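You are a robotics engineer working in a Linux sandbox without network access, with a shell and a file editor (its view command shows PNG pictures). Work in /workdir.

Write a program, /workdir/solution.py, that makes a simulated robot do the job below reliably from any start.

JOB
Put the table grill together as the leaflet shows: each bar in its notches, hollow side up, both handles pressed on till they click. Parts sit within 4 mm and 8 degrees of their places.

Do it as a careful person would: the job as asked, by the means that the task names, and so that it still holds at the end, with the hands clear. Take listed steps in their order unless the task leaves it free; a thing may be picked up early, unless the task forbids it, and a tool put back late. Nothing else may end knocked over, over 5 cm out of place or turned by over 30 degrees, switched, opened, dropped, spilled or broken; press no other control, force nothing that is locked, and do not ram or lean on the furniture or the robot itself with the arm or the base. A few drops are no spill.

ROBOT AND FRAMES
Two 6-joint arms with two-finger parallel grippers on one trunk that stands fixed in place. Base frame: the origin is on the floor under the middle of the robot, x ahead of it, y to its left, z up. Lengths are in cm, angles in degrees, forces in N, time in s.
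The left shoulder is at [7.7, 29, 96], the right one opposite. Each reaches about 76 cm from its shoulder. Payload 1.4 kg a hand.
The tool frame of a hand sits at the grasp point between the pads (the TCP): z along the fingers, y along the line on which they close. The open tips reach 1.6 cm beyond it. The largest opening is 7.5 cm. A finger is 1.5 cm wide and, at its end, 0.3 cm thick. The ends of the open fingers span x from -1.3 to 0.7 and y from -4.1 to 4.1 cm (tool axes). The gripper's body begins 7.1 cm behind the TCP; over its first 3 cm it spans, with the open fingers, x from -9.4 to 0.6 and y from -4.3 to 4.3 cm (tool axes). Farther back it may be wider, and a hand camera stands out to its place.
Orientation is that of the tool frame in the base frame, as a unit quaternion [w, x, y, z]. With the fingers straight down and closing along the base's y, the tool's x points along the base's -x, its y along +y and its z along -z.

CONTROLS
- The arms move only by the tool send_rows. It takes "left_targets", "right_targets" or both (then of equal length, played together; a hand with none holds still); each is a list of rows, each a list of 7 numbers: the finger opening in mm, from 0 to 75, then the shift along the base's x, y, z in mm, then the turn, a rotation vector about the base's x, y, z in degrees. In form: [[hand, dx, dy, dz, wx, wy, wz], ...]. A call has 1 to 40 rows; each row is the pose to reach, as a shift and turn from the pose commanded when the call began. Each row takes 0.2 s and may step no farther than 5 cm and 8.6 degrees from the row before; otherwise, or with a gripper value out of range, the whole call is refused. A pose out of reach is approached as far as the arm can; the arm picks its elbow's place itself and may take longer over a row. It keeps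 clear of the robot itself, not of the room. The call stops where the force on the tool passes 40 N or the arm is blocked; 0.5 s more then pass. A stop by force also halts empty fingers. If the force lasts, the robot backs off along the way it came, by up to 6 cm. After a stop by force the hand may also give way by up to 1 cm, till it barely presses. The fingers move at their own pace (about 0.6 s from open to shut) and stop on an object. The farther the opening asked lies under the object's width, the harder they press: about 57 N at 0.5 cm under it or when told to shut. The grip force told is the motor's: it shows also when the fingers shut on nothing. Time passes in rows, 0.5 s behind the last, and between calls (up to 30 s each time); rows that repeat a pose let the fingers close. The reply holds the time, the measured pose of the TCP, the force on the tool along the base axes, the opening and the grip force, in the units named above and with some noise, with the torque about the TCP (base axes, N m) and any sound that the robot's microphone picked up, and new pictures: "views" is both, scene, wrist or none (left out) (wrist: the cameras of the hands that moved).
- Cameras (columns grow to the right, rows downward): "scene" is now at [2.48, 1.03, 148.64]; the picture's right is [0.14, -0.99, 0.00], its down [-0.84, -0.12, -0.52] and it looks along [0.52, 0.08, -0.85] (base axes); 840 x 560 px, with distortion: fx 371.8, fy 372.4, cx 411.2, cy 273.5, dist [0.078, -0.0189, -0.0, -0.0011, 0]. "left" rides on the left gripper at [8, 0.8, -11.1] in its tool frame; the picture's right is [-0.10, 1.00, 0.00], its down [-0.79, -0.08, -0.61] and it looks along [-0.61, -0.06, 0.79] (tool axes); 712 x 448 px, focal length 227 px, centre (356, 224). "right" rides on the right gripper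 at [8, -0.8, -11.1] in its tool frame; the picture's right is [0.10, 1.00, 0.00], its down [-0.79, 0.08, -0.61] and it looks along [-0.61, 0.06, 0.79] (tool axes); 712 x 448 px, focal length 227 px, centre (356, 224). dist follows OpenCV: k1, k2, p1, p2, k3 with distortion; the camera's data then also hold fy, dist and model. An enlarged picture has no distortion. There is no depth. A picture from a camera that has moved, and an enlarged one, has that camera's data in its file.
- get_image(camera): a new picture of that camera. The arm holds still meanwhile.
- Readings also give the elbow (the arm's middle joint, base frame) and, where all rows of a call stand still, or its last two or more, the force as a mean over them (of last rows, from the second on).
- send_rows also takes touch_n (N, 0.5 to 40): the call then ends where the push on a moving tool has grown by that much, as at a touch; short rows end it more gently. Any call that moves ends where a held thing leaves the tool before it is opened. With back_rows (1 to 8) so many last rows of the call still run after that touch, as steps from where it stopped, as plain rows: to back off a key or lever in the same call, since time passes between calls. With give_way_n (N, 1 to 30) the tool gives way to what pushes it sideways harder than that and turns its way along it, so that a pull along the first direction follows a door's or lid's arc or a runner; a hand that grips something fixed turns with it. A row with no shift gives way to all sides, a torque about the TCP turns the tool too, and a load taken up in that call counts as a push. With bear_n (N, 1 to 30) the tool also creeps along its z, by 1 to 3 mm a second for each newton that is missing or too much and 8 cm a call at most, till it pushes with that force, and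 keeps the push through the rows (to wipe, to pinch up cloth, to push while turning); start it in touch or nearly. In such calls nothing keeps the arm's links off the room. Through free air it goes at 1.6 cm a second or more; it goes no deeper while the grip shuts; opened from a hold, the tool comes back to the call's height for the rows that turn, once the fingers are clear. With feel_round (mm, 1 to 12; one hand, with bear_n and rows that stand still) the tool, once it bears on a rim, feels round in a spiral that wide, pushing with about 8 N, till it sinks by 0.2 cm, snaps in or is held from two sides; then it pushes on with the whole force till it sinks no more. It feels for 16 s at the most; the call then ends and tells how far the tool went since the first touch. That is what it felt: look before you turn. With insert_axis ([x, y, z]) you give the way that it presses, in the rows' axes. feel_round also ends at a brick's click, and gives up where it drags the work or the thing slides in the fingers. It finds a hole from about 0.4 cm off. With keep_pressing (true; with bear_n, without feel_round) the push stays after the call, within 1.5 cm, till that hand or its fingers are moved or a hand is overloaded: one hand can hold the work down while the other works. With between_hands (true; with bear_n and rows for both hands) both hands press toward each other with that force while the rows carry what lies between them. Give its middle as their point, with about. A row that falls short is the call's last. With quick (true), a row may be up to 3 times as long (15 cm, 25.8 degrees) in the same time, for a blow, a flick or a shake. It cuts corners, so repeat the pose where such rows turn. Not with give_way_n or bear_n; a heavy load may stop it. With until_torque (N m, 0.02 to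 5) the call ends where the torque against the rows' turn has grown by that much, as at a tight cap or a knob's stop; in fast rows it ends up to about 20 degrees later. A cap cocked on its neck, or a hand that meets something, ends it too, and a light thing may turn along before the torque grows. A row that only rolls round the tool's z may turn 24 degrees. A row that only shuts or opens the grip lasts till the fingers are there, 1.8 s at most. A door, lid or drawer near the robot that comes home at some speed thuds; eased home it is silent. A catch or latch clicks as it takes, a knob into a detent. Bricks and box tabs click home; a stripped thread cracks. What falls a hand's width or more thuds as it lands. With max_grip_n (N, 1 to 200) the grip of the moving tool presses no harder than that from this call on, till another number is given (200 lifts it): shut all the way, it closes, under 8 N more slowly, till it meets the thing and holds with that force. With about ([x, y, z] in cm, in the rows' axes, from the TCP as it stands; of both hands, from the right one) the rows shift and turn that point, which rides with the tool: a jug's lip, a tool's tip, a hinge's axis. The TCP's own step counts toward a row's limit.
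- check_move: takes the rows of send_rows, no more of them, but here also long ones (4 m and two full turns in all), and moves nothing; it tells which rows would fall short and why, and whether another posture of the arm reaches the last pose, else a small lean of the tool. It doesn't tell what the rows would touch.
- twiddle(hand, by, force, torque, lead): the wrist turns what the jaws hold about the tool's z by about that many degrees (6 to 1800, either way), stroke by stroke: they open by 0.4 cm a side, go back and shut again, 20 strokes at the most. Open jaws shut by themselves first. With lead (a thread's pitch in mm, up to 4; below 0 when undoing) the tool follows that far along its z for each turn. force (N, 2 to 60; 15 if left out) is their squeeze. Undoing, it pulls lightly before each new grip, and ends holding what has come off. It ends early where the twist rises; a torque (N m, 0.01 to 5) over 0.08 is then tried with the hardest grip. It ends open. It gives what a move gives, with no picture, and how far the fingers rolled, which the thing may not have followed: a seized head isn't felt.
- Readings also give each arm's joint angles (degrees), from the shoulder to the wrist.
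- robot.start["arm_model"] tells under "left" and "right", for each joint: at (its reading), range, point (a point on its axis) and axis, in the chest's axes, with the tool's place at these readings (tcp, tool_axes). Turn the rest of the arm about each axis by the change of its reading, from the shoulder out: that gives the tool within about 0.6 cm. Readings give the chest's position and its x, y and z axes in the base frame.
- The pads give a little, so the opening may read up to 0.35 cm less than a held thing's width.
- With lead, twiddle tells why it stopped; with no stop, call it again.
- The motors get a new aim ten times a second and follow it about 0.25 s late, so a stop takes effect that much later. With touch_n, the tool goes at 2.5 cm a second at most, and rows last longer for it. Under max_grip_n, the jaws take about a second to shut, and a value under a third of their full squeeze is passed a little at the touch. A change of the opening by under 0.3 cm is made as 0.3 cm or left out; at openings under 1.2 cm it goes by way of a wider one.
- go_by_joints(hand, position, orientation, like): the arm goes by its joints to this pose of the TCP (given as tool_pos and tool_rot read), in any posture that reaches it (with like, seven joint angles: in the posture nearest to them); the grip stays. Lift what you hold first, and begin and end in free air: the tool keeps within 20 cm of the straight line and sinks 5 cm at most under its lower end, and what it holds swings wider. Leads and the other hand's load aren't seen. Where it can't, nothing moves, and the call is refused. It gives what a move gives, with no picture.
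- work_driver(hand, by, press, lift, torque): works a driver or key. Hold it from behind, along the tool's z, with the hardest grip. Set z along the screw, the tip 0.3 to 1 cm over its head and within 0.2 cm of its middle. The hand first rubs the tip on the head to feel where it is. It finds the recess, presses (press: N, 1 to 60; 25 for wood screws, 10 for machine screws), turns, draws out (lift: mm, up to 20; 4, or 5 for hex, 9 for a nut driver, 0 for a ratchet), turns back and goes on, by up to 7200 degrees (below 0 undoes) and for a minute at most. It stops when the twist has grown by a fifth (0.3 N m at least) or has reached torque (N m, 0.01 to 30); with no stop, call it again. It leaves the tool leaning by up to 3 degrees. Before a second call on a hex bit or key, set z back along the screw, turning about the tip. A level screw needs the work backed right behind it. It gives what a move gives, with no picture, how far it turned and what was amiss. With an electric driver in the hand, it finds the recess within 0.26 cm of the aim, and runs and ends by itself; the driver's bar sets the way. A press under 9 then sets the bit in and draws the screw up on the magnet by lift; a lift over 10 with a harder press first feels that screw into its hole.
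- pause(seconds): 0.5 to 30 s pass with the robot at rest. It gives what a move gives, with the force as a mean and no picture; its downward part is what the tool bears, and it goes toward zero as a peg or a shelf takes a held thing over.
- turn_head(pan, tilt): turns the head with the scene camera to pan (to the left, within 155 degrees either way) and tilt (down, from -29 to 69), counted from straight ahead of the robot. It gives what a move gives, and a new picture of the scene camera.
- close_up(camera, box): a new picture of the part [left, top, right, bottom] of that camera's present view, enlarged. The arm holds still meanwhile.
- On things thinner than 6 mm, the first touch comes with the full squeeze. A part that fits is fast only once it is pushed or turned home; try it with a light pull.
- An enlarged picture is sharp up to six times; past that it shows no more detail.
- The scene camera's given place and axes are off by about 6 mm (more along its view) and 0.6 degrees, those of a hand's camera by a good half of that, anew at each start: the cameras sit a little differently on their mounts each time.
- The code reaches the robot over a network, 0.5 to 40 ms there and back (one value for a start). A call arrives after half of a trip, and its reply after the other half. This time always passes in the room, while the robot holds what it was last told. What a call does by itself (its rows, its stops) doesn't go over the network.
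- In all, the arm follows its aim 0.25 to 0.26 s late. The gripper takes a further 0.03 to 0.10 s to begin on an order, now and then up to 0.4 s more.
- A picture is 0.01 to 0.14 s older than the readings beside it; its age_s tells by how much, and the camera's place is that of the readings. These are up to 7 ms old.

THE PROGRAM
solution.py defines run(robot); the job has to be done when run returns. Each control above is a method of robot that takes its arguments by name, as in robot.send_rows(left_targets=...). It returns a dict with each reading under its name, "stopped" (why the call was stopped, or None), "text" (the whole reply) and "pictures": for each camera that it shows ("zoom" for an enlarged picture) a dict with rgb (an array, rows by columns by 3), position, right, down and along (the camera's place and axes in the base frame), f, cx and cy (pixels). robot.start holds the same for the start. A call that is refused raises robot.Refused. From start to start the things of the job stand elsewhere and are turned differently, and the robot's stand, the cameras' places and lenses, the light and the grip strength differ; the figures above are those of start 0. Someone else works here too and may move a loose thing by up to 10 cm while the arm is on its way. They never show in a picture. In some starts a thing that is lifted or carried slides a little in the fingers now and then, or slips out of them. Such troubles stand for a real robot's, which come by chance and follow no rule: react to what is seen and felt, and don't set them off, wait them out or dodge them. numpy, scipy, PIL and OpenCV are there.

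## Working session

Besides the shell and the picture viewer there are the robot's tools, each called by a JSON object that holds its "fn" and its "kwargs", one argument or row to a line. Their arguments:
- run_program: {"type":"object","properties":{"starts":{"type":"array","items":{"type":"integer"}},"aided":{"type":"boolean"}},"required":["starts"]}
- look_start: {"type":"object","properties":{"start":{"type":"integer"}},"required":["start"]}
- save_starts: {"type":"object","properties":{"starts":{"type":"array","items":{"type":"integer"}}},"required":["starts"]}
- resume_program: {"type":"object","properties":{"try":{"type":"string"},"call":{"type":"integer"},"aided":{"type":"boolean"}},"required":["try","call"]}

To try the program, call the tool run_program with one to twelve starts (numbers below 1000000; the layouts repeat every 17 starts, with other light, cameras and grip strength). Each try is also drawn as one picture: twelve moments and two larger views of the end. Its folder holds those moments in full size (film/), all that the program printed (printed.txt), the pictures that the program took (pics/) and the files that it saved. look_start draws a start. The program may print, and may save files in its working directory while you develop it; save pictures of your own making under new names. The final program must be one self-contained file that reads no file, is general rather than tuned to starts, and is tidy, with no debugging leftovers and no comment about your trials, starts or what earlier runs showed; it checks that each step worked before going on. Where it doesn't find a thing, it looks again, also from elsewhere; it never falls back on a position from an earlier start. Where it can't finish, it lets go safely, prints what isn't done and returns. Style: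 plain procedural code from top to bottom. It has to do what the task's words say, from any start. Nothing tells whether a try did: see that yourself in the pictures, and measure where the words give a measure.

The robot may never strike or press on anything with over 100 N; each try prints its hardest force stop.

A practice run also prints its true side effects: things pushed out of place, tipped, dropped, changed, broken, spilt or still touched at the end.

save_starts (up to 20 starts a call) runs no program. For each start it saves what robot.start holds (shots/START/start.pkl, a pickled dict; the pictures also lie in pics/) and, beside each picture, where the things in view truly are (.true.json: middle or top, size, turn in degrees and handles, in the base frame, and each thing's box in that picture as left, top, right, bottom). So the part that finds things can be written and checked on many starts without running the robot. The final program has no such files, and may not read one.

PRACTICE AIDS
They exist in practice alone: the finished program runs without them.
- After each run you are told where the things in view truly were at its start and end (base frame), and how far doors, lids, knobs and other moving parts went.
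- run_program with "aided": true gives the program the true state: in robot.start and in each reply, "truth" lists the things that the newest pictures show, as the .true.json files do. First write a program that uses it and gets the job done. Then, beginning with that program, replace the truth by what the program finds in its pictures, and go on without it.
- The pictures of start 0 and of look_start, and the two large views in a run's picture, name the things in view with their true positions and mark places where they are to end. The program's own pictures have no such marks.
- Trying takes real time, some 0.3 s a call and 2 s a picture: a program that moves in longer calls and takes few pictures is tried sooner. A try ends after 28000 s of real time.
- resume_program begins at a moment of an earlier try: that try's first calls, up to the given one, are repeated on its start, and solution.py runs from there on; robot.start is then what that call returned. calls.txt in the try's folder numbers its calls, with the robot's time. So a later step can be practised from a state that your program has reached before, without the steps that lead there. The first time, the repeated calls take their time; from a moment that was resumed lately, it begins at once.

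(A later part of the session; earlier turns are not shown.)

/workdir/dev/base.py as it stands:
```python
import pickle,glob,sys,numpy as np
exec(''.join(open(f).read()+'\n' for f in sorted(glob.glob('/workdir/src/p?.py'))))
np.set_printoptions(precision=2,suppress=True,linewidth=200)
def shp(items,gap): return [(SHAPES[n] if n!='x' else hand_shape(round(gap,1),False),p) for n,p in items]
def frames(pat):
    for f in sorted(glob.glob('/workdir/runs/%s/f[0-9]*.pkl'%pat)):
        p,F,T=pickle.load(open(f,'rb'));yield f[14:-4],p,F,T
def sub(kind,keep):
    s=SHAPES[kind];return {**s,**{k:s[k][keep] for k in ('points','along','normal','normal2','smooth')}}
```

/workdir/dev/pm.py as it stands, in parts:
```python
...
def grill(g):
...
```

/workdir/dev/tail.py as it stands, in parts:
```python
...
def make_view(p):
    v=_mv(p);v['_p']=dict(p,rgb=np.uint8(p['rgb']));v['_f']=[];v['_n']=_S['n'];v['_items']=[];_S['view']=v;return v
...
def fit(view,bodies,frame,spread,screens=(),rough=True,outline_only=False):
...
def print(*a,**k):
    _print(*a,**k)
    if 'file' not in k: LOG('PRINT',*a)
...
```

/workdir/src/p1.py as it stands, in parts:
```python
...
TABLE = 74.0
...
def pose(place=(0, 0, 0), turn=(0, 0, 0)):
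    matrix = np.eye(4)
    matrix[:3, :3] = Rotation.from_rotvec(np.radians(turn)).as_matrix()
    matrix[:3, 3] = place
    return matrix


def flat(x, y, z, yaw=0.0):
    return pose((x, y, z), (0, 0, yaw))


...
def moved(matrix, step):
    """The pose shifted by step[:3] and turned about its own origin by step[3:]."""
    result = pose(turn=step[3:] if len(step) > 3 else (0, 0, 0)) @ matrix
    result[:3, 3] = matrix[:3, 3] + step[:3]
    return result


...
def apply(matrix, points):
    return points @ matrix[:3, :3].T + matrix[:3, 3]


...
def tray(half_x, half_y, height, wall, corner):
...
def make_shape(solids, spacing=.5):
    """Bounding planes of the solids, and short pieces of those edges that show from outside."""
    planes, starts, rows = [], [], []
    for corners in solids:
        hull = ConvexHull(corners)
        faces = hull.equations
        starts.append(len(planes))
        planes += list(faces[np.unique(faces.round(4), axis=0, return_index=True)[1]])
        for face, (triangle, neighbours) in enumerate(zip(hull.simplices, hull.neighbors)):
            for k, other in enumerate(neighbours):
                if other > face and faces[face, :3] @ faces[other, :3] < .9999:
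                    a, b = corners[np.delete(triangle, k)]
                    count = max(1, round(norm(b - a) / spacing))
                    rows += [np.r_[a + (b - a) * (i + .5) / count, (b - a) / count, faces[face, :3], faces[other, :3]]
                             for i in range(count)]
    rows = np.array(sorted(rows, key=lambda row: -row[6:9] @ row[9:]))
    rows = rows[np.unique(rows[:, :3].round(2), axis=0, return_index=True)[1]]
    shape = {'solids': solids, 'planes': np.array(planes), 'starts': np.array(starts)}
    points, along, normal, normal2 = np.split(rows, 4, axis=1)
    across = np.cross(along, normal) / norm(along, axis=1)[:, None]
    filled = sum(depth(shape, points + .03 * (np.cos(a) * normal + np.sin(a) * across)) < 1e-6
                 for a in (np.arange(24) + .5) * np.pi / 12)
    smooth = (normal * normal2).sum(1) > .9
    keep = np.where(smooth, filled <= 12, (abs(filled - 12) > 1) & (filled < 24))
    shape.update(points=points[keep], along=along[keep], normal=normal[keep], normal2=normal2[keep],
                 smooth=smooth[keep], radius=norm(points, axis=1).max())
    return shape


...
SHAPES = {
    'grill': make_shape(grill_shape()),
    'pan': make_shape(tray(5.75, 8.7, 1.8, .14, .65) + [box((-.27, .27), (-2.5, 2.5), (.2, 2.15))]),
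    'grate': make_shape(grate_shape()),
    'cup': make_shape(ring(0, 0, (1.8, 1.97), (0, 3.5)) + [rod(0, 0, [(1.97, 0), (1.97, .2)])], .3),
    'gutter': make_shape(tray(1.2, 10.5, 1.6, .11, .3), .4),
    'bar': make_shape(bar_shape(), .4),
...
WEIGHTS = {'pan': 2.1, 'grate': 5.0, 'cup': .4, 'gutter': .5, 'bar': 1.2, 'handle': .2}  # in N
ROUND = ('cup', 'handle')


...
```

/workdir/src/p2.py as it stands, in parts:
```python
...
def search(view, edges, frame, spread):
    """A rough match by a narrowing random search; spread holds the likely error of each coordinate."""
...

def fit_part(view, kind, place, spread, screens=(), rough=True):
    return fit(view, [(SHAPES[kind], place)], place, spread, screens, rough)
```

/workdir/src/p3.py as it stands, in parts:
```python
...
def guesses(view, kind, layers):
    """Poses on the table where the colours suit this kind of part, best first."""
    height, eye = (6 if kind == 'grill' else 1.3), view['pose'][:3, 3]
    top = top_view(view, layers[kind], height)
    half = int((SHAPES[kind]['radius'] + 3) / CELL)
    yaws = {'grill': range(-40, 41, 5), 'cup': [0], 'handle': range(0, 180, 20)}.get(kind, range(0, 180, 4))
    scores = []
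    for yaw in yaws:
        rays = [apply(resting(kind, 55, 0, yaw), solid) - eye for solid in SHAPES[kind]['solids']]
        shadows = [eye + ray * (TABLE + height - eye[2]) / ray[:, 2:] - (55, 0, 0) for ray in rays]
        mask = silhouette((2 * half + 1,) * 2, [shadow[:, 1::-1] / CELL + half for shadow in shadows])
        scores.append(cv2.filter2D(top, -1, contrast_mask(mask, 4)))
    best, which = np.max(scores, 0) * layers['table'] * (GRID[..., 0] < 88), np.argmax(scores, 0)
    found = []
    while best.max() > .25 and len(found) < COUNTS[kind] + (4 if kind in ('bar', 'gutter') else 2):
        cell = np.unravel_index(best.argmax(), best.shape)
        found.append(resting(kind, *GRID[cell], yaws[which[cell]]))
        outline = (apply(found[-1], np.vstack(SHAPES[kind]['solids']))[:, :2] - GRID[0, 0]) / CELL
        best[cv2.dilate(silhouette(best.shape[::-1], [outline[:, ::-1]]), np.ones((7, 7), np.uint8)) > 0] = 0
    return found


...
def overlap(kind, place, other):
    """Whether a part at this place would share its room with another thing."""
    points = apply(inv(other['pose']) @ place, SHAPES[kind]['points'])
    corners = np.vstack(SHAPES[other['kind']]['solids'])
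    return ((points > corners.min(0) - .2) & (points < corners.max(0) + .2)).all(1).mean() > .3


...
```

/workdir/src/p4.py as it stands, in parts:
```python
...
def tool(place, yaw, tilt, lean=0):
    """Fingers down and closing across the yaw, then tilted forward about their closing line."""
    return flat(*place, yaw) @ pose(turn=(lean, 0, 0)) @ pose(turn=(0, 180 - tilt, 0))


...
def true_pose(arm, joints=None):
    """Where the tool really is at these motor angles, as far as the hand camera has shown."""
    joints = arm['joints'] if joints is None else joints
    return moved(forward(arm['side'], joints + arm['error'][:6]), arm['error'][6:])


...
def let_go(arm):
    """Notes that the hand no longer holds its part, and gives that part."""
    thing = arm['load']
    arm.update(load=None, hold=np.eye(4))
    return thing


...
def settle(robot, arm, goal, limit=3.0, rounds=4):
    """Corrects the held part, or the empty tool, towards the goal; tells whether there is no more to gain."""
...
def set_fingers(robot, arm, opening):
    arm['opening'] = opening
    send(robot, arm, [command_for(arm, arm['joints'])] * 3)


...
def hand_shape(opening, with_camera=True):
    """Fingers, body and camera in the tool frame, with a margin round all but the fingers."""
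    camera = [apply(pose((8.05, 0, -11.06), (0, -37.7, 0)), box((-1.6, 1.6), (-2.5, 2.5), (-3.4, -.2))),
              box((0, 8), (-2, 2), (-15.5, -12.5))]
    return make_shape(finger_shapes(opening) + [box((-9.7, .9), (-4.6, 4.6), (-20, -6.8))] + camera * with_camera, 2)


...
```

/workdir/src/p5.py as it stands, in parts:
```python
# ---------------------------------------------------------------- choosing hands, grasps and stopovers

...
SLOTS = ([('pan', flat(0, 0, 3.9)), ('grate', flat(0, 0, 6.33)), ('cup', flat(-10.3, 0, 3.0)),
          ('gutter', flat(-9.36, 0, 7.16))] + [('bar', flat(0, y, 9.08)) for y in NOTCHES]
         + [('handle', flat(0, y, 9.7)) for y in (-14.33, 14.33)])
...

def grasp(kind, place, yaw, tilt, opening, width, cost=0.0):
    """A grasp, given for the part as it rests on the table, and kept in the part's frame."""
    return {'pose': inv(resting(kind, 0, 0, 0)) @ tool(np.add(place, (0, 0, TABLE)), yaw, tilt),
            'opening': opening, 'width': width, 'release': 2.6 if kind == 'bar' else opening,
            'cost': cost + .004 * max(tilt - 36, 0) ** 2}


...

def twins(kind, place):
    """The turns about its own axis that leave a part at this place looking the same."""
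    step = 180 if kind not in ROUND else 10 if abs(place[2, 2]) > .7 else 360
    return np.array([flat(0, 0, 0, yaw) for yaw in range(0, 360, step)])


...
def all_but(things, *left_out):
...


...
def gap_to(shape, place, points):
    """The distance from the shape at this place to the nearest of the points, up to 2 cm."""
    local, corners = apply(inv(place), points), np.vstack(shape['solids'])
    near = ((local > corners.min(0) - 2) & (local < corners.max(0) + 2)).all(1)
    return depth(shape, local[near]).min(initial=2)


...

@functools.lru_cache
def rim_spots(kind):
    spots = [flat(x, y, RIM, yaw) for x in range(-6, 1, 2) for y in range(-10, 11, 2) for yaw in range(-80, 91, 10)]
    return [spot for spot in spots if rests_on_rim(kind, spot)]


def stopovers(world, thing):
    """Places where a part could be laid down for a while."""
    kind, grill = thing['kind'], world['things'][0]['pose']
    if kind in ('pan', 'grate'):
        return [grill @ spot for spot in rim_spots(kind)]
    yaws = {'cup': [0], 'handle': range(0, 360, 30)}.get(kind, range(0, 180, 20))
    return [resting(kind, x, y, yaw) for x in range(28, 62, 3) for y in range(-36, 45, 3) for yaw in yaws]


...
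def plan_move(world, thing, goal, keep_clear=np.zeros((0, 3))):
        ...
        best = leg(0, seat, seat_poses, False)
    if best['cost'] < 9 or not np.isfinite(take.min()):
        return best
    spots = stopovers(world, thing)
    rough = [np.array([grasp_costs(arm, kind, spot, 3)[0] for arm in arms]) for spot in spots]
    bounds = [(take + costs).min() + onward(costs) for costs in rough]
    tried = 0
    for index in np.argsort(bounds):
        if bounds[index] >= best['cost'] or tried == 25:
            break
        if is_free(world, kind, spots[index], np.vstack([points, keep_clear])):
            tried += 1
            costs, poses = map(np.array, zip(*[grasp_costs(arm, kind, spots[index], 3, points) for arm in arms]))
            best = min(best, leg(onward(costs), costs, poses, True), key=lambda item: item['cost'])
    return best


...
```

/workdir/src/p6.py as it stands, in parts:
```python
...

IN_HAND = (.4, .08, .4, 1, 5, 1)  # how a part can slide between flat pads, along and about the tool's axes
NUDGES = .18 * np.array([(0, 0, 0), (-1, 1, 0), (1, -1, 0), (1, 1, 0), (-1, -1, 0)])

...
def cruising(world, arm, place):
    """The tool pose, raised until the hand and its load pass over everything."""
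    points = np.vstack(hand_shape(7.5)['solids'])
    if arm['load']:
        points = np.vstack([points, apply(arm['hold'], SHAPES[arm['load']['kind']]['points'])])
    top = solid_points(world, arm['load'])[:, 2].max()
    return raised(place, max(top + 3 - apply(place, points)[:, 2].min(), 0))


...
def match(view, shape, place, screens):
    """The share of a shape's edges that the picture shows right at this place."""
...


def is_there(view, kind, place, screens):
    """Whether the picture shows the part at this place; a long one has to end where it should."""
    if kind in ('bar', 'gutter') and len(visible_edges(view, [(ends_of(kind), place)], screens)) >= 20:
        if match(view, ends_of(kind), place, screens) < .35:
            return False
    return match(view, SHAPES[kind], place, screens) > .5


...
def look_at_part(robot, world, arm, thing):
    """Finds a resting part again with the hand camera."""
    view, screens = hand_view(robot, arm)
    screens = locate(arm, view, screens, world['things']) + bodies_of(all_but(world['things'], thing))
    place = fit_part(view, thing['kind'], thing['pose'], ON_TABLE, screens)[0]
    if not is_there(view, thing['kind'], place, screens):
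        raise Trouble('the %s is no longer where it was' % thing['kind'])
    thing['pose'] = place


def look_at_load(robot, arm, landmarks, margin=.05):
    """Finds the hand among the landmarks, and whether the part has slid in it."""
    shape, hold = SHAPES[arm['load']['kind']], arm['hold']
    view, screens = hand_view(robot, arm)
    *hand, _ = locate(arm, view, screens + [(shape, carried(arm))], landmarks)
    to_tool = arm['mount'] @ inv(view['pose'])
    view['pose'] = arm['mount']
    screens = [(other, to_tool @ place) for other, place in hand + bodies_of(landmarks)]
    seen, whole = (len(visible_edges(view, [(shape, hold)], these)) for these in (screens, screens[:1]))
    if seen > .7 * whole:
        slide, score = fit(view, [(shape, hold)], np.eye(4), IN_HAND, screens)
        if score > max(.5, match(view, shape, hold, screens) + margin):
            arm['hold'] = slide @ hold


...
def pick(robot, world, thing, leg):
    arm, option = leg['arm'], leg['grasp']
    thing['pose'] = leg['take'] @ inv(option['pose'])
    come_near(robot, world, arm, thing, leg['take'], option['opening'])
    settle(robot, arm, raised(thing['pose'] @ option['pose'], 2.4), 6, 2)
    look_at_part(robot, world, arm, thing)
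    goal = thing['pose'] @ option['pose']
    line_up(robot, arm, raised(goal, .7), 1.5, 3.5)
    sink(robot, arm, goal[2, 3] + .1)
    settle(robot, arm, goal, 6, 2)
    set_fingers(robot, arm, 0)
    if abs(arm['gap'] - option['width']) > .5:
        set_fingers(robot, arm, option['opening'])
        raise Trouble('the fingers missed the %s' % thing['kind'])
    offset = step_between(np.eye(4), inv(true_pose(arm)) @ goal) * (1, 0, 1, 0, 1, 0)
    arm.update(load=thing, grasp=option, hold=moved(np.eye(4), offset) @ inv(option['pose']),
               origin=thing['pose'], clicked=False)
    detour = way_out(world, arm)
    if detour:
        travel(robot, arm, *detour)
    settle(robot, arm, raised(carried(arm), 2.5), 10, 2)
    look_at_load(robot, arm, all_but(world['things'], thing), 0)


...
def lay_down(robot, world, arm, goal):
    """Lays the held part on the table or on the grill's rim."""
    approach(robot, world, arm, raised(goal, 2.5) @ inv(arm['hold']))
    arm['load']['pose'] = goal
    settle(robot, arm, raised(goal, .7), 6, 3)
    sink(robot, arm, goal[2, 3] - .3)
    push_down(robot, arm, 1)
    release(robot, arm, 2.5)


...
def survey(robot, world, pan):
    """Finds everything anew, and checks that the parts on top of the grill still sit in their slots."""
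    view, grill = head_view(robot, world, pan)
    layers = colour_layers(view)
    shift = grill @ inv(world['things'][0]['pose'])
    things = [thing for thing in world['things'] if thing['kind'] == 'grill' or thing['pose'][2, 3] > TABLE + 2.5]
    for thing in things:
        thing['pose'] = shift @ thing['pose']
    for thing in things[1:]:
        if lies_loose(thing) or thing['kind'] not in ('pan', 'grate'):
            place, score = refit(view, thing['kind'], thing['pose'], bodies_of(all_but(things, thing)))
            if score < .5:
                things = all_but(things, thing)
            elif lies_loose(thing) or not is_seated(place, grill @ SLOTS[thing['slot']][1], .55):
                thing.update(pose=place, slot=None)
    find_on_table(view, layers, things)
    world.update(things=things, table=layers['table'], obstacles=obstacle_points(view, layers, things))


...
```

View /workdir/pics/o1.png

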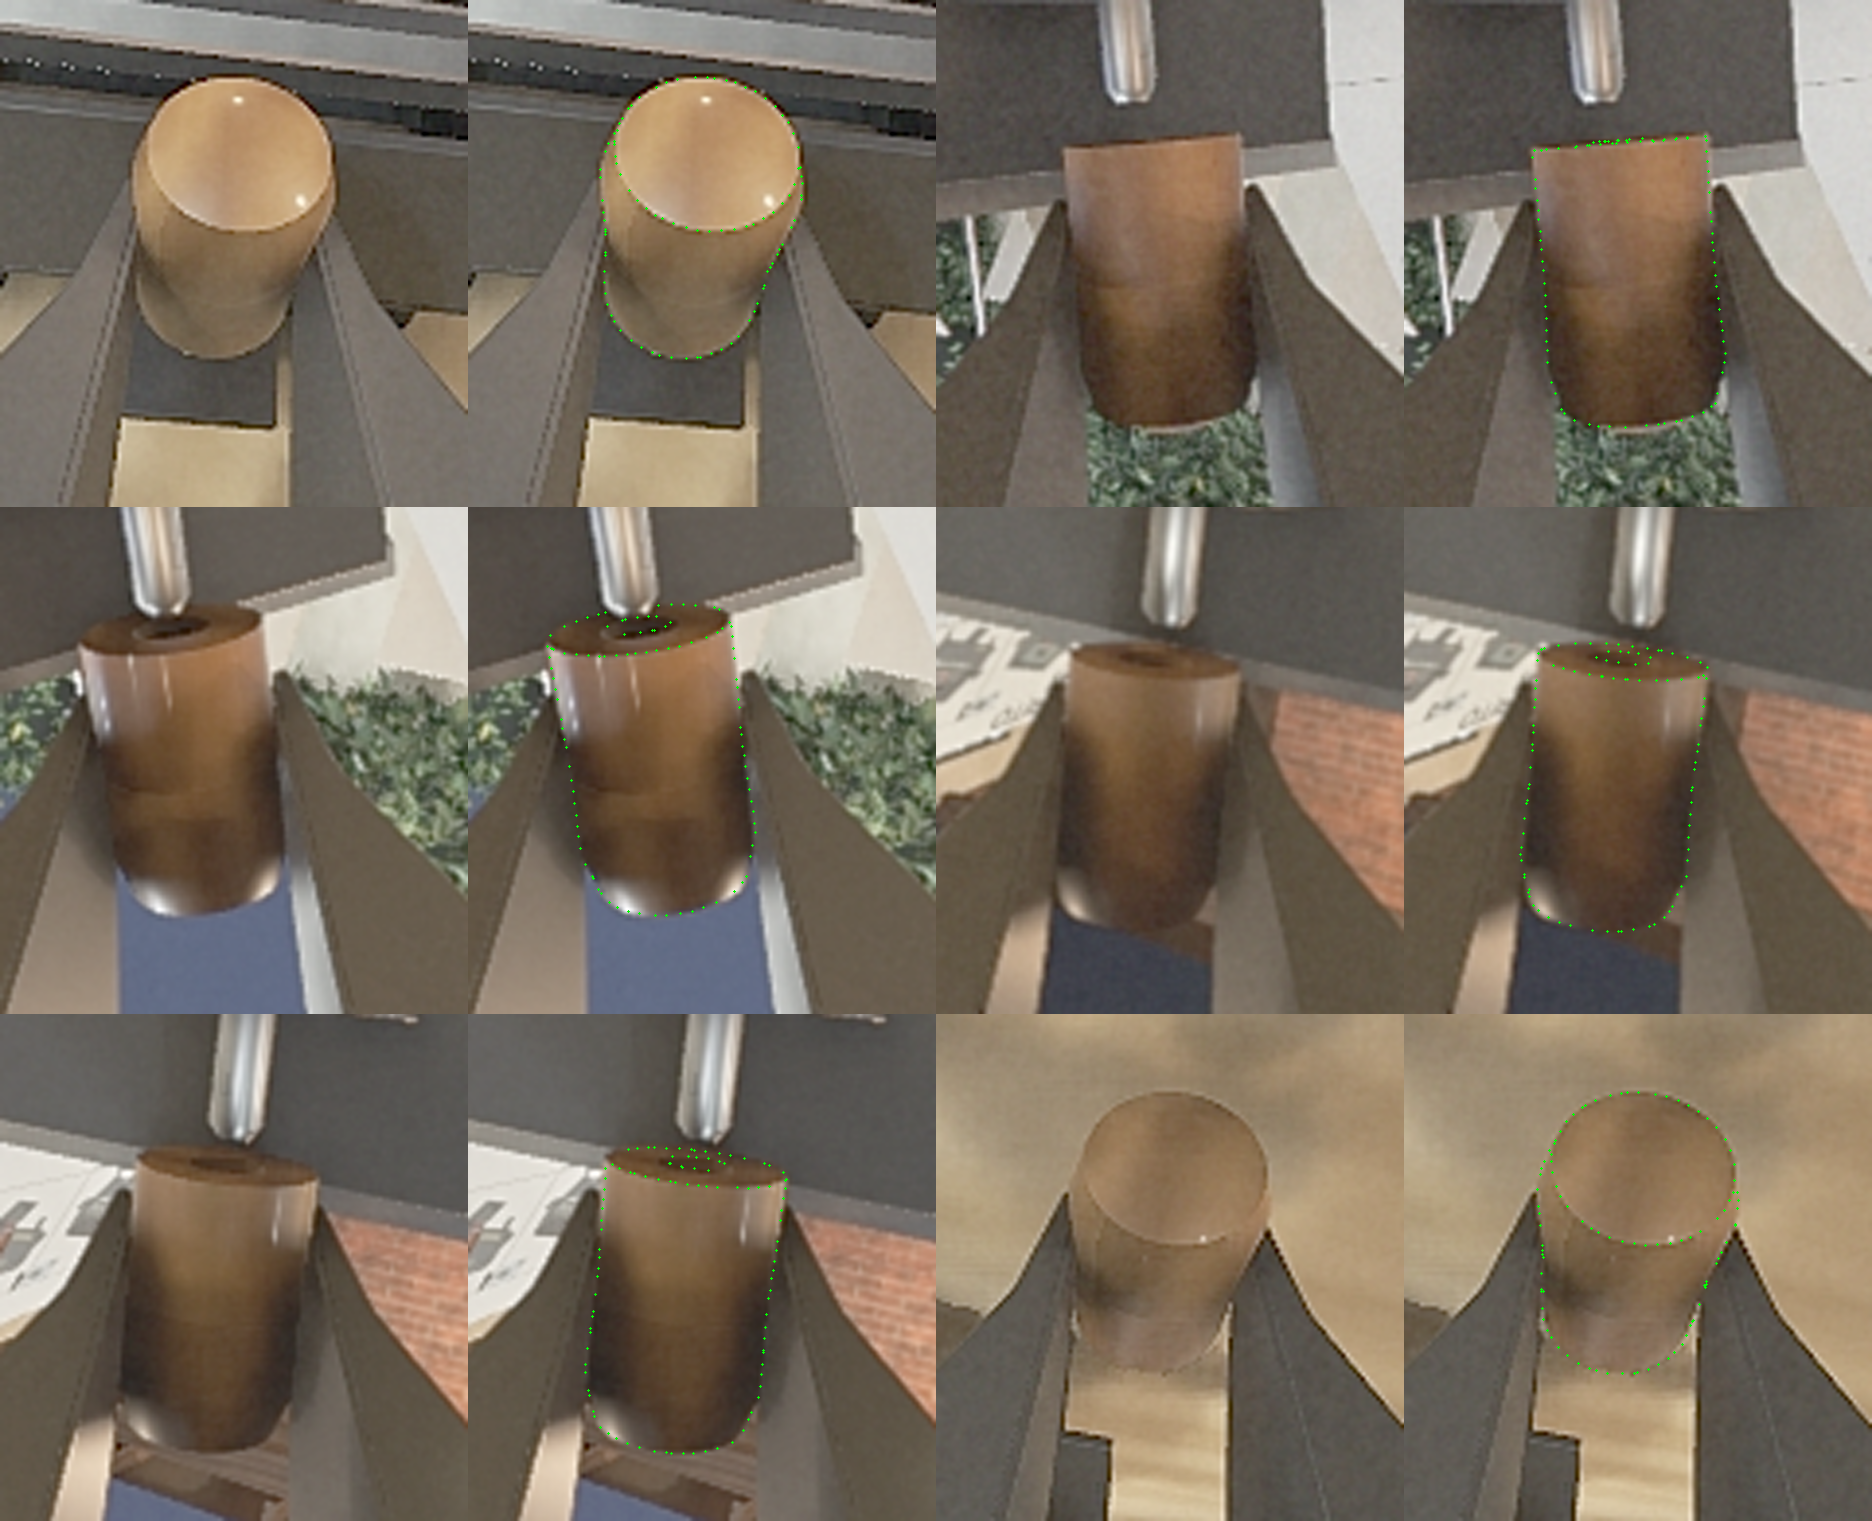

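```bash
cd /workdir; sed -i "s|'cup': make_shape(ring(0, 0, (1.8, 1.97), (0, 3.5)) + \[rod(0, 0, \[(1.97, 0), (1.97, .2)\])\], .3),|'cup': make_shape(ring(0, 0, (1.8, 1.97), (.1, 3.5)) + [rod(0, 0, [(1.97, .1), (1.97, .3)])], .3),|" src/p1.py; grep -n "'cup': make" src/p1.py; cd dev; cat > c5.py <<'E'
exec(open('/workdir/dev/base.py').read())
CZ={'pan':1.075,'grate':1.15,'cup':1.75,'gutter':.8,'bar':1.06,'handle':0}
chains=[];last=None
for n,p,F,T in frames('016_start*'):
    f=F[-1]
    if p['rgb'].shape[1]>800: last=None;continue
    if not np.allclose(f['frame'],np.eye(4)):
        if len(F)>1: last=None
        continue
    k=f['bodies'][0][0];d=dict(n=n,p=p,k=k,hold=f['bodies'][0][1],mount=f['cam'],sc=shp(f['screens'],f['gap']),tr=None)
    g=[t for t in T or [] if t['name']=='table grill']
    if len(F)==2 and g:
        cam=F[0]['cam']@inv(F[0]['out'])@F[0]['cam'];d['tool']=cam@inv(f['cam']);g=g[0];G=flat(*g['centre'][:2],TABLE,g['yaw']+90)@flat(2.45,0,0);grill=F[0]['bodies'][0][1]
        P=d['tool']@d['hold'];tr=[(apply(grill@inv(G),np.array(t['centre'])),t['tilt']) for t in T if t['name'].split()[-1]==k]
        if tr and abs(P[:2,3]-grill[:2,3]).max()<17 and last is not None: d['tr']=min(tr,key=lambda c:norm(c[0]-P[:3,3]))
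    if last is None: last=[];chains.append(last)
    last.append(d)
print(len(chains),sum(map(len,chains)))
def old(m0):
    def pol(v,S,hold,sc,i):
        slide,score=fit(v,[(S,hold)],np.eye(4),IN_HAND,sc)
        return slide@hold if score>max(.5,match(v,S,hold,sc)+(m0 if i==0 else .05)) else hold
    return pol
def two(small,m,m1=-1):
    def pol(v,S,hold,sc,i):
        a=fit(v,[(S,hold)],np.eye(4),small,sc,False);b=fit(v,[(S,hold)],np.eye(4),IN_HAND,sc)
        s,score=a if a[1]>b[1]-m else b
        return s@hold if score>max(.5,match(v,S,hold,sc)+m1 if m1>-1 else 0) else hold
    return pol
P={'old0':old(0),'old.05':old(.05),'two':two((.1,.04,.1,.4,1,.4),.05),'two small':two((.04,.02,.04,.15,.3,.15),.05),'two m':two((.1,.04,.1,.4,1,.4),.05,.02),'none':lambda v,S,h,sc,i:h}
R={}
for c in chains:
    V=[make_view(d['p']) for d in c]
    for name,pol in P.items():
        hold=c[0]['hold']
        for i,(d,v) in enumerate(zip(c[:3],V)):
            v['pose']=d['mount'];hold=pol(v,SHAPES[d['k']],hold,d['sc'],i)
            if d['tr'] and i==min(2,len(c)-1):
                Q=d['tool']@hold;e=apply(Q,np.array([0,0,CZ[d['k']]]))-d['tr'][0]
                R.setdefault(d['k'],{}).setdefault(name,[]).append(np.r_[e,np.degrees(np.arccos(min(1,Q[2,2])))-d['tr'][1]])
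for k in R:
    for name in P: a=np.array(R[k][name]);print(k,name.ljust(10),len(a),'mean',a.mean(0),'rms',np.sqrt((a**2).mean(0)),'max',abs(a).max(0))
E
time python c5.py
```

```text
183:    'cup': make_shape(ring(0, 0, (1.8, 1.97), (.1, 3.5)) + [rod(0, 0, [(1.97, .1), (1.97, .3)])], .3),
46 127
pan old0       4 mean [0.07 0.01 0.07 0.09] rms [0.09 0.04 0.07 0.44] max [0.17 0.05 0.08 0.57]
pan old.05     4 mean [ 0.06 -0.    0.09  0.11] rms [0.09 0.05 0.09 0.44] max [0.16 0.09 0.12 0.59]
pan two        4 mean [0.07 0.01 0.07 0.09] rms [0.1  0.04 0.07 0.44] max [0.18 0.06 0.08 0.55]
pan two small  4 mean [0.07 0.01 0.07 0.08] rms [0.1  0.04 0.07 0.46] max [0.17 0.06 0.08 0.55]
pan two m      4 mean [0.07 0.01 0.07 0.12] rms [0.09 0.04 0.07 0.45] max [0.16 0.06 0.08 0.6 ]
pan none       4 mean [ 0.08 -0.01  0.14  0.14] rms [0.11 0.05 0.19 0.72] max [0.22 0.06 0.35 1.13]
grate old0       3 mean [-0.04 -0.    0.08  0.44] rms [0.05 0.02 0.09 0.47] max [0.08 0.04 0.12 0.55]
grate old.05     3 mean [-0.04 -0.    0.08  0.44] rms [0.05 0.02 0.09 0.46] max [0.08 0.04 0.12 0.55]
grate two        3 mean [-0.03 -0.01  0.08  0.47] rms [0.04 0.03 0.09 0.49] max [0.06 0.04 0.12 0.61]
grate two small  3 mean [-0.03 -0.01  0.08  0.47] rms [0.04 0.03 0.09 0.49] max [0.06 0.04 0.12 0.62]
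grate two m      3 mean [-0.04 -0.    0.08  0.44] rms [0.05 0.02 0.09 0.47] max [0.08 0.03 0.12 0.55]
grate none       3 mean [-0.03 -0.01  0.15  0.75] rms [0.04 0.03 0.16 0.83] max [0.05 0.06 0.19 1.25]
cup old0       5 mean [ 0.    0.04 -0.03 -0.34] rms [0.18 0.05 0.09 1.41] max [0.24 0.06 0.12 2.09]
cup old.05     5 mean [ 0.01  0.04 -0.03 -0.42] rms [0.17 0.05 0.09 1.53] max [0.24 0.06 0.13 2.22]
cup two        5 mean [-0.03  0.02  0.   -0.5 ] rms [0.11 0.04 0.07 0.87] max [0.22 0.06 0.13 1.31]
cup two small  5 mean [ 0.04  0.04 -0.09  0.48] rms [0.15 0.05 0.11 2.23] max [0.27 0.07 0.19 3.87]
cup two m      5 mean [-0.01  0.03 -0.02 -0.51] rms [0.13 0.05 0.09 0.94] max [0.22 0.06 0.14 1.45]
cup none       5 mean [0.31 0.06 0.17 0.88] rms [0.33 0.06 0.57 1.92] max [0.47 0.08 1.24 4.21]
gutter old0       3 mean [-0.08  0.02 -0.26  0.48] rms [0.12 0.11 0.39 1.62] max [0.21 0.18 0.5  1.71]
gutter old.05     3 mean [-0.05 -0.08 -0.11  0.37] rms [0.05 0.13 0.28 0.75] max [0.05 0.21 0.36 1.07]
gutter two        3 mean [-0.03 -0.   -0.18  0.53] rms [0.04 0.08 0.25 0.91] max [0.07 0.11 0.41 1.47]
gutter two small  3 mean [-0.01  0.03 -0.2   1.4 ] rms [0.03 0.09 0.23 2.16] max [0.04 0.14 0.32 3.72]
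gutter two m      3 mean [-0.03  0.01 -0.2   0.64] rms [0.03 0.1  0.26 0.95] max [0.04 0.14 0.41 1.47]
gutter none       3 mean [ 0.05  0.02 -0.14  1.55] rms [0.06 0.07 0.15 2.67] max [0.08 0.12 0.22 4.61]
bar old0       18 mean [ 0.1   0.03 -0.1  -0.09] rms [0.11 0.05 0.11 0.46] max [0.19 0.1  0.19 0.75]
bar old.05     18 mean [ 0.09  0.03 -0.08  0.29] rms [0.12 0.05 0.1  0.79] max [0.28 0.11 0.18 2.54]
bar two        18 mean [ 0.04  0.02 -0.08 -0.09] rms [0.09 0.05 0.1  0.41] max [0.21 0.08 0.2  0.68]
bar two small  18 mean [ 0.05  0.03 -0.08  0.14] rms [0.09 0.05 0.1  0.41] max [0.19 0.1  0.18 0.72]
bar two m      18 mean [ 0.08  0.02 -0.08  0.08] rms [0.11 0.05 0.11 0.46] max [0.23 0.1  0.17 0.83]
bar none       18 mean [ 0.08  0.02 -0.07  0.66] rms [0.12 0.04 0.14 1.43] max [0.28 0.09 0.34 5.01]
handle old0       7 mean [-0.02  0.06 -0.   -1.64] rms [0.11 0.19 0.06 3.72] max [0.26 0.49 0.13 9.75]
handle old.05     7 mean [ 0.02  0.03  0.02 -0.29] rms [0.08 0.09 0.06 0.45] max [0.17 0.13 0.13 1.05]
handle two        7 mean [ 0.02  0.02  0.03 -0.54] rms [0.06 0.07 0.06 0.74] max [0.1  0.09 0.12 1.32]
handle two small  7 mean [ 0.01  0.03  0.01 -0.35] rms [0.07 0.09 0.04 0.44] max [0.13 0.18 0.07 0.75]
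handle two m      7 mean [ 0.01  0.04  0.02 -0.54] rms [0.08 0.09 0.05 0.76] max [0.17 0.14 0.11 1.41]
handle none       7 mean [ 0.    0.04 -0.01 -0.21] rms [0.09 0.11 0.04 0.29] max [0.17 0.2  0.08 0.48]
real	0m39.542s
user	1m17.758s
sys	0m0.663s
```

```bash
cd /workdir; rm -rf src_old3; cp -r src src_old3; cat > /tmp/ed.py <<'E'
import re
def rep(f,a,b,n=1):
    s=open('/workdir/src/'+f).read();assert s.count(a)>=1,(f,a);assert n==0 or s.count(a)==n,(f,a,s.count(a));open('/workdir/src/'+f,'w').write(s.replace(a,b))
def fn(f,name,new):
    s=open('/workdir/src/'+f).read();m=re.search(r'^def %s\(.*?(?=\n\n\n|\Z)'%name,s,re.S|re.M);assert m,name
    open('/workdir/src/'+f,'w').write(s[:m.start()]+new.strip('\n')+s[m.end():])
E
cp /tmp/ed.py dev/ed.py; cat > /tmp/e1.py <<'E'
exec(open('/workdir/dev/ed.py').read())
rep('p1.py',"""    shape = {'solids': solids, 'planes': np.array(planes), 'starts': np.array(starts)}
""","""    shape = {'solids': solids, 'corners': np.vstack(solids), 'planes': np.array(planes), 'starts': np.array(starts)}
""")
rep('p1.py',"""                 smooth=smooth[keep], radius=norm(points, axis=1).max())
""","""                 smooth=smooth[keep], radius=norm(points, axis=1).max(),
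                 middle=np.array([0, 0, points[:, 2].min() + points[:, 2].max()]) / 2)
""")
rep('p1.py',"tray(1.2, 10.5, 1.6, .11, .3)","tray(10.5, 1.2, 1.6, .11, .3)")
rep('p1.py',"""ROUND = ('cup', 'handle')
""","""ROUND, LONG, FLAT = ('cup', 'handle'), ('gutter', 'bar'), ('pan', 'grate')

# How a part can lie on the table, as its roll about x; the usual lie comes first.
ROLLS = {'grill': (0,), 'pan': (0,), 'grate': (0,), 'cup': (0, 90, -90, 180), 'gutter': (0, 90, -90, 180),
         'bar': (0, 90, -90, 180), 'handle': (88.5, -88.5, 0)}
""")
fn('p1.py','resting','''
@functools.lru_cache
def rolled(kind, roll):
    """The pose of a rolled part with its middle over the origin and its lowest point at that level."""
    turn, shape = pose(turn=(roll, 0, 0)), SHAPES[kind]
    return moved(turn, (0, -apply(turn, shape['middle'])[1], -apply(turn, shape['corners'])[:, 2].min()))


def resting(kind, x, y, yaw, roll=None):
    """The pose of a part that lies on the table."""
    return flat(x, y, TABLE, yaw) @ rolled(kind, ROLLS[kind][0] if roll is None else roll)
''')
rep('p2.py','''def fit_part(view, kind, place, spread, screens=(), rough=True):
    return fit(view, [(SHAPES[kind], place)], place, spread, screens, rough)''','''def fit_part(view, kind, place, spread, screens=()):
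    return fit(view, [(SHAPES[kind], place)], place, spread, screens)''')
rep('p3.py',"np.vstack(SHAPES[kind]['solids'])","SHAPES[kind]['corners']")
rep('p3.py',"np.vstack(SHAPES[other['kind']]['solids'])","SHAPES[other['kind']]['corners']")
rep('p3.py',"(4 if kind in ('bar', 'gutter') else 2)","(4 if kind in LONG else 2)")
rep('p5.py',"np.vstack(shape['solids'])","shape['corners']")
rep('p6.py',"np.vstack(hand_shape(7.5)['solids'])","hand_shape(7.5)['corners']")
rep('p5.py',"kind in ('pan', 'grate')","kind in FLAT",2)
rep('p6.py',"not in ('pan', 'grate')","not in FLAT")
rep('p6.py',"kind in ('bar', 'gutter')","kind in LONG")
rep('p5.py',"flat(-9.36, 0, 7.16)","flat(-9.36, 0, 7.16, 90)")
s=open('/workdir/src/p5.py').read();a=s.index('def grasp(');b=s.index('def twins(')
open('/workdir/src/p5.py','w').write(s[:a]+'''# The roll at which a part is laid down when it was taken upright, on its side or upside down.
# From a slant it tips on to the next better lie by itself.
LAID_AT = {'cup': (0, 90, 118), 'gutter': (0, 28, 118), 'bar': (0, 28, 118), 'handle': (0, 88.5, 88.5)}


def grasp(kind, place, yaw, tilt, opening, width, cost=0.0, roll=None, release=None):
    """A grasp, given for the part as it rests on the table, and kept in the part's frame."""
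    return {'pose': inv(resting(kind, 0, 0, 0, roll)) @ tool(np.add(place, (0, 0, TABLE)), yaw, tilt),
            'opening': opening, 'width': width, 'release': release or opening,
            'cost': cost + .004 * max(tilt - 36, 0) ** 2}


GRASPS = {
    'pan': [grasp('pan', (-.4, 0, 2.1), 0, tilt, 7, 5) for tilt in range(30, 50, 2)],
    'grate': ([grasp('grate', (-.4, 0, 2.2), 0, tilt, 7, 4.76) for tilt in range(30, 52, 3)]
              + [grasp('grate', (0, -1, 2.2), 90, tilt, 3, .82) for tilt in range(30, 52, 3)]),
    'cup': ([grasp('cup', (-.3, 0, 2.6), 0, tilt, 5.6, 3.9) for tilt in range(10, 50, 6)]
            + [grasp('cup', (0, -.6, 2.4), yaw, tilt, 5.6, 3.9, 1, 90)
               for yaw in (90, -90) for tilt in range(-35, 36, 7)]
            + [grasp('cup', (0, 0, 2.6), yaw, tilt, 5.6, 3.9, 1, 180) for yaw in (90, -90) for tilt in (-15, 30, 40)]),
    'gutter': ([grasp('gutter', (-2.6, y, 2.0), 0, tilt, 1.5, .15, .001 * (tilt - 15) ** 2)
                for y in (1.14, -1.14) for tilt in range(-25, 40, 10)]
               + [grasp('gutter', (-x, 0, 2.0), 0, tilt, width + 1.4, width, 1, roll)
                  for roll, width in ((90, 1.6), (-90, 1.6), (180, 2.4)) for x in (3, 7) for tilt in (0, 15, 30)]),
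    'bar': ([grasp('bar', (-x, 0, 2.45), 0, tilt, 3.4, 2, .03 * x * x, release=2.6)
             for x in (2, 3.5, 5) for tilt in (10, 20, 30, 38, 44, 50)]
            + [grasp('bar', (-3.5, y, 3.0), 0, tilt, 1.3, .2, 5) for y in (.92, -.92) for tilt in (15, 30, 44)]
            + [grasp('bar', (-7.3, 0, 2.05), 0, tilt, 3.4, 2.05, 1, roll)
               for roll in (90, -90, 180) for tilt in (-15, 0, 15, 30)]),
    'handle': ([grasp('handle', (0, .3, 2.05), yaw, tilt, 4.4, 2.8) for yaw in (90, -90) for tilt in range(-30, 31, 5)]
               + [grasp('handle', (-.3, 0, 3.2), 0, tilt, 4.4, 2.9, 1, 0) for tilt in (15, 30, 45)]),
}


'''+s[b:])
fn('p5.py','stopovers','''
def lie_of(thing):
    """0 for a part that is upright, 1 for one on its side, 2 for one that is upside down."""
    return int(np.digitize(-thing['pose'][2, 2], (-.7, .7)))


def must_be_tipped(thing):
    return lie_of(thing) > (thing['kind'] in ROUND)


def stopovers(world, thing):
    """Places where a part could be laid down for a while."""
    kind, grill = thing['kind'], world['things'][0]['pose']
    if kind in FLAT:
        return [grill @ spot for spot in rim_spots(kind)]
    roll = LAID_AT[kind][lie_of(thing)]
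    yaws = range(0, 360, 30) if roll else range(0, 180, 20) if kind in LONG else [0]
    return [resting(kind, x, y, yaw, roll) for x in range(28, 62, 3) for y in range(-36, 45, 3) for yaw in yaws]
''')
rep('p5.py',"if bounds[index] >= best['cost'] or tried == 25:","if bounds[index] >= best['cost'] or tried > 500 / min(max(25 - best['cost'] / 2, 4), 20):")
rep('p6.py','''IN_HAND = (.4, .08, .4, 1, 5, 1)  # how a part can slide between flat pads, along and about the tool's axes
NUDGES = .18 * np.array([(0, 0, 0), (-1, 1, 0), (1, -1, 0), (1, 1, 0), (-1, -1, 0)])''',
'''# How a part can sit off, and how it can slide, between flat pads; along and about the tool's axes.
IN_HAND, SLID = (.1, .04, .1, .4, 1, .4), (.4, .08, .4, 1, 5, 1)
NUDGES = .22 * np.array([(0, 0, 0), (-1, 0, 0), (1, 0, 0), (0, 1, 0), (0, -1, 0)])''')
rep('p6.py',"def look_at_load(robot, arm, landmarks, margin=.05):","def look_at_load(robot, arm, landmarks):")
rep('p6.py',"""        slide, score = fit(view, [(shape, hold)], np.eye(4), IN_HAND, screens)
        if score > max(.5, match(view, shape, hold, screens) + margin):
            arm['hold'] = slide @ hold
""","""        steady = fit(view, [(shape, hold)], np.eye(4), IN_HAND, screens, rough=False)
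        slid = fit(view, [(shape, hold)], np.eye(4), SLID, screens)
        change, score = steady if steady[1] > slid[1] - .05 else slid
        if score > .5:
            arm['hold'] = change @ hold
""")
rep('p6.py',"all_but(world['things'], thing), 0)","all_but(world['things'], thing))")
fn('p6.py','release','''
def release(robot, arm, distance):
    """Opens the fingers and draws them off, as steeply as their pads allow."""
    let_go(arm)
    set_fingers(robot, arm, arm['grasp']['release'])
    closing = true_pose(arm)[:3, 1]
    way = (0, 0, 1) - closing[2] * closing
    settle(robot, arm, moved(true_pose(arm), distance * way / norm(way)), rounds=1)
''')
rep('p6.py',"    release(robot, arm, 2.5)\n","    release(robot, arm, 3)\n")
E
python /tmp/e1.py; grep -n "tried" src/p5.py
```

```text
178:    tried = 0
180:        if bounds[index] >= best['cost'] or tried > 500 / min(max(25 - best['cost'] / 2, 4), 20):
183:            tried += 1
```

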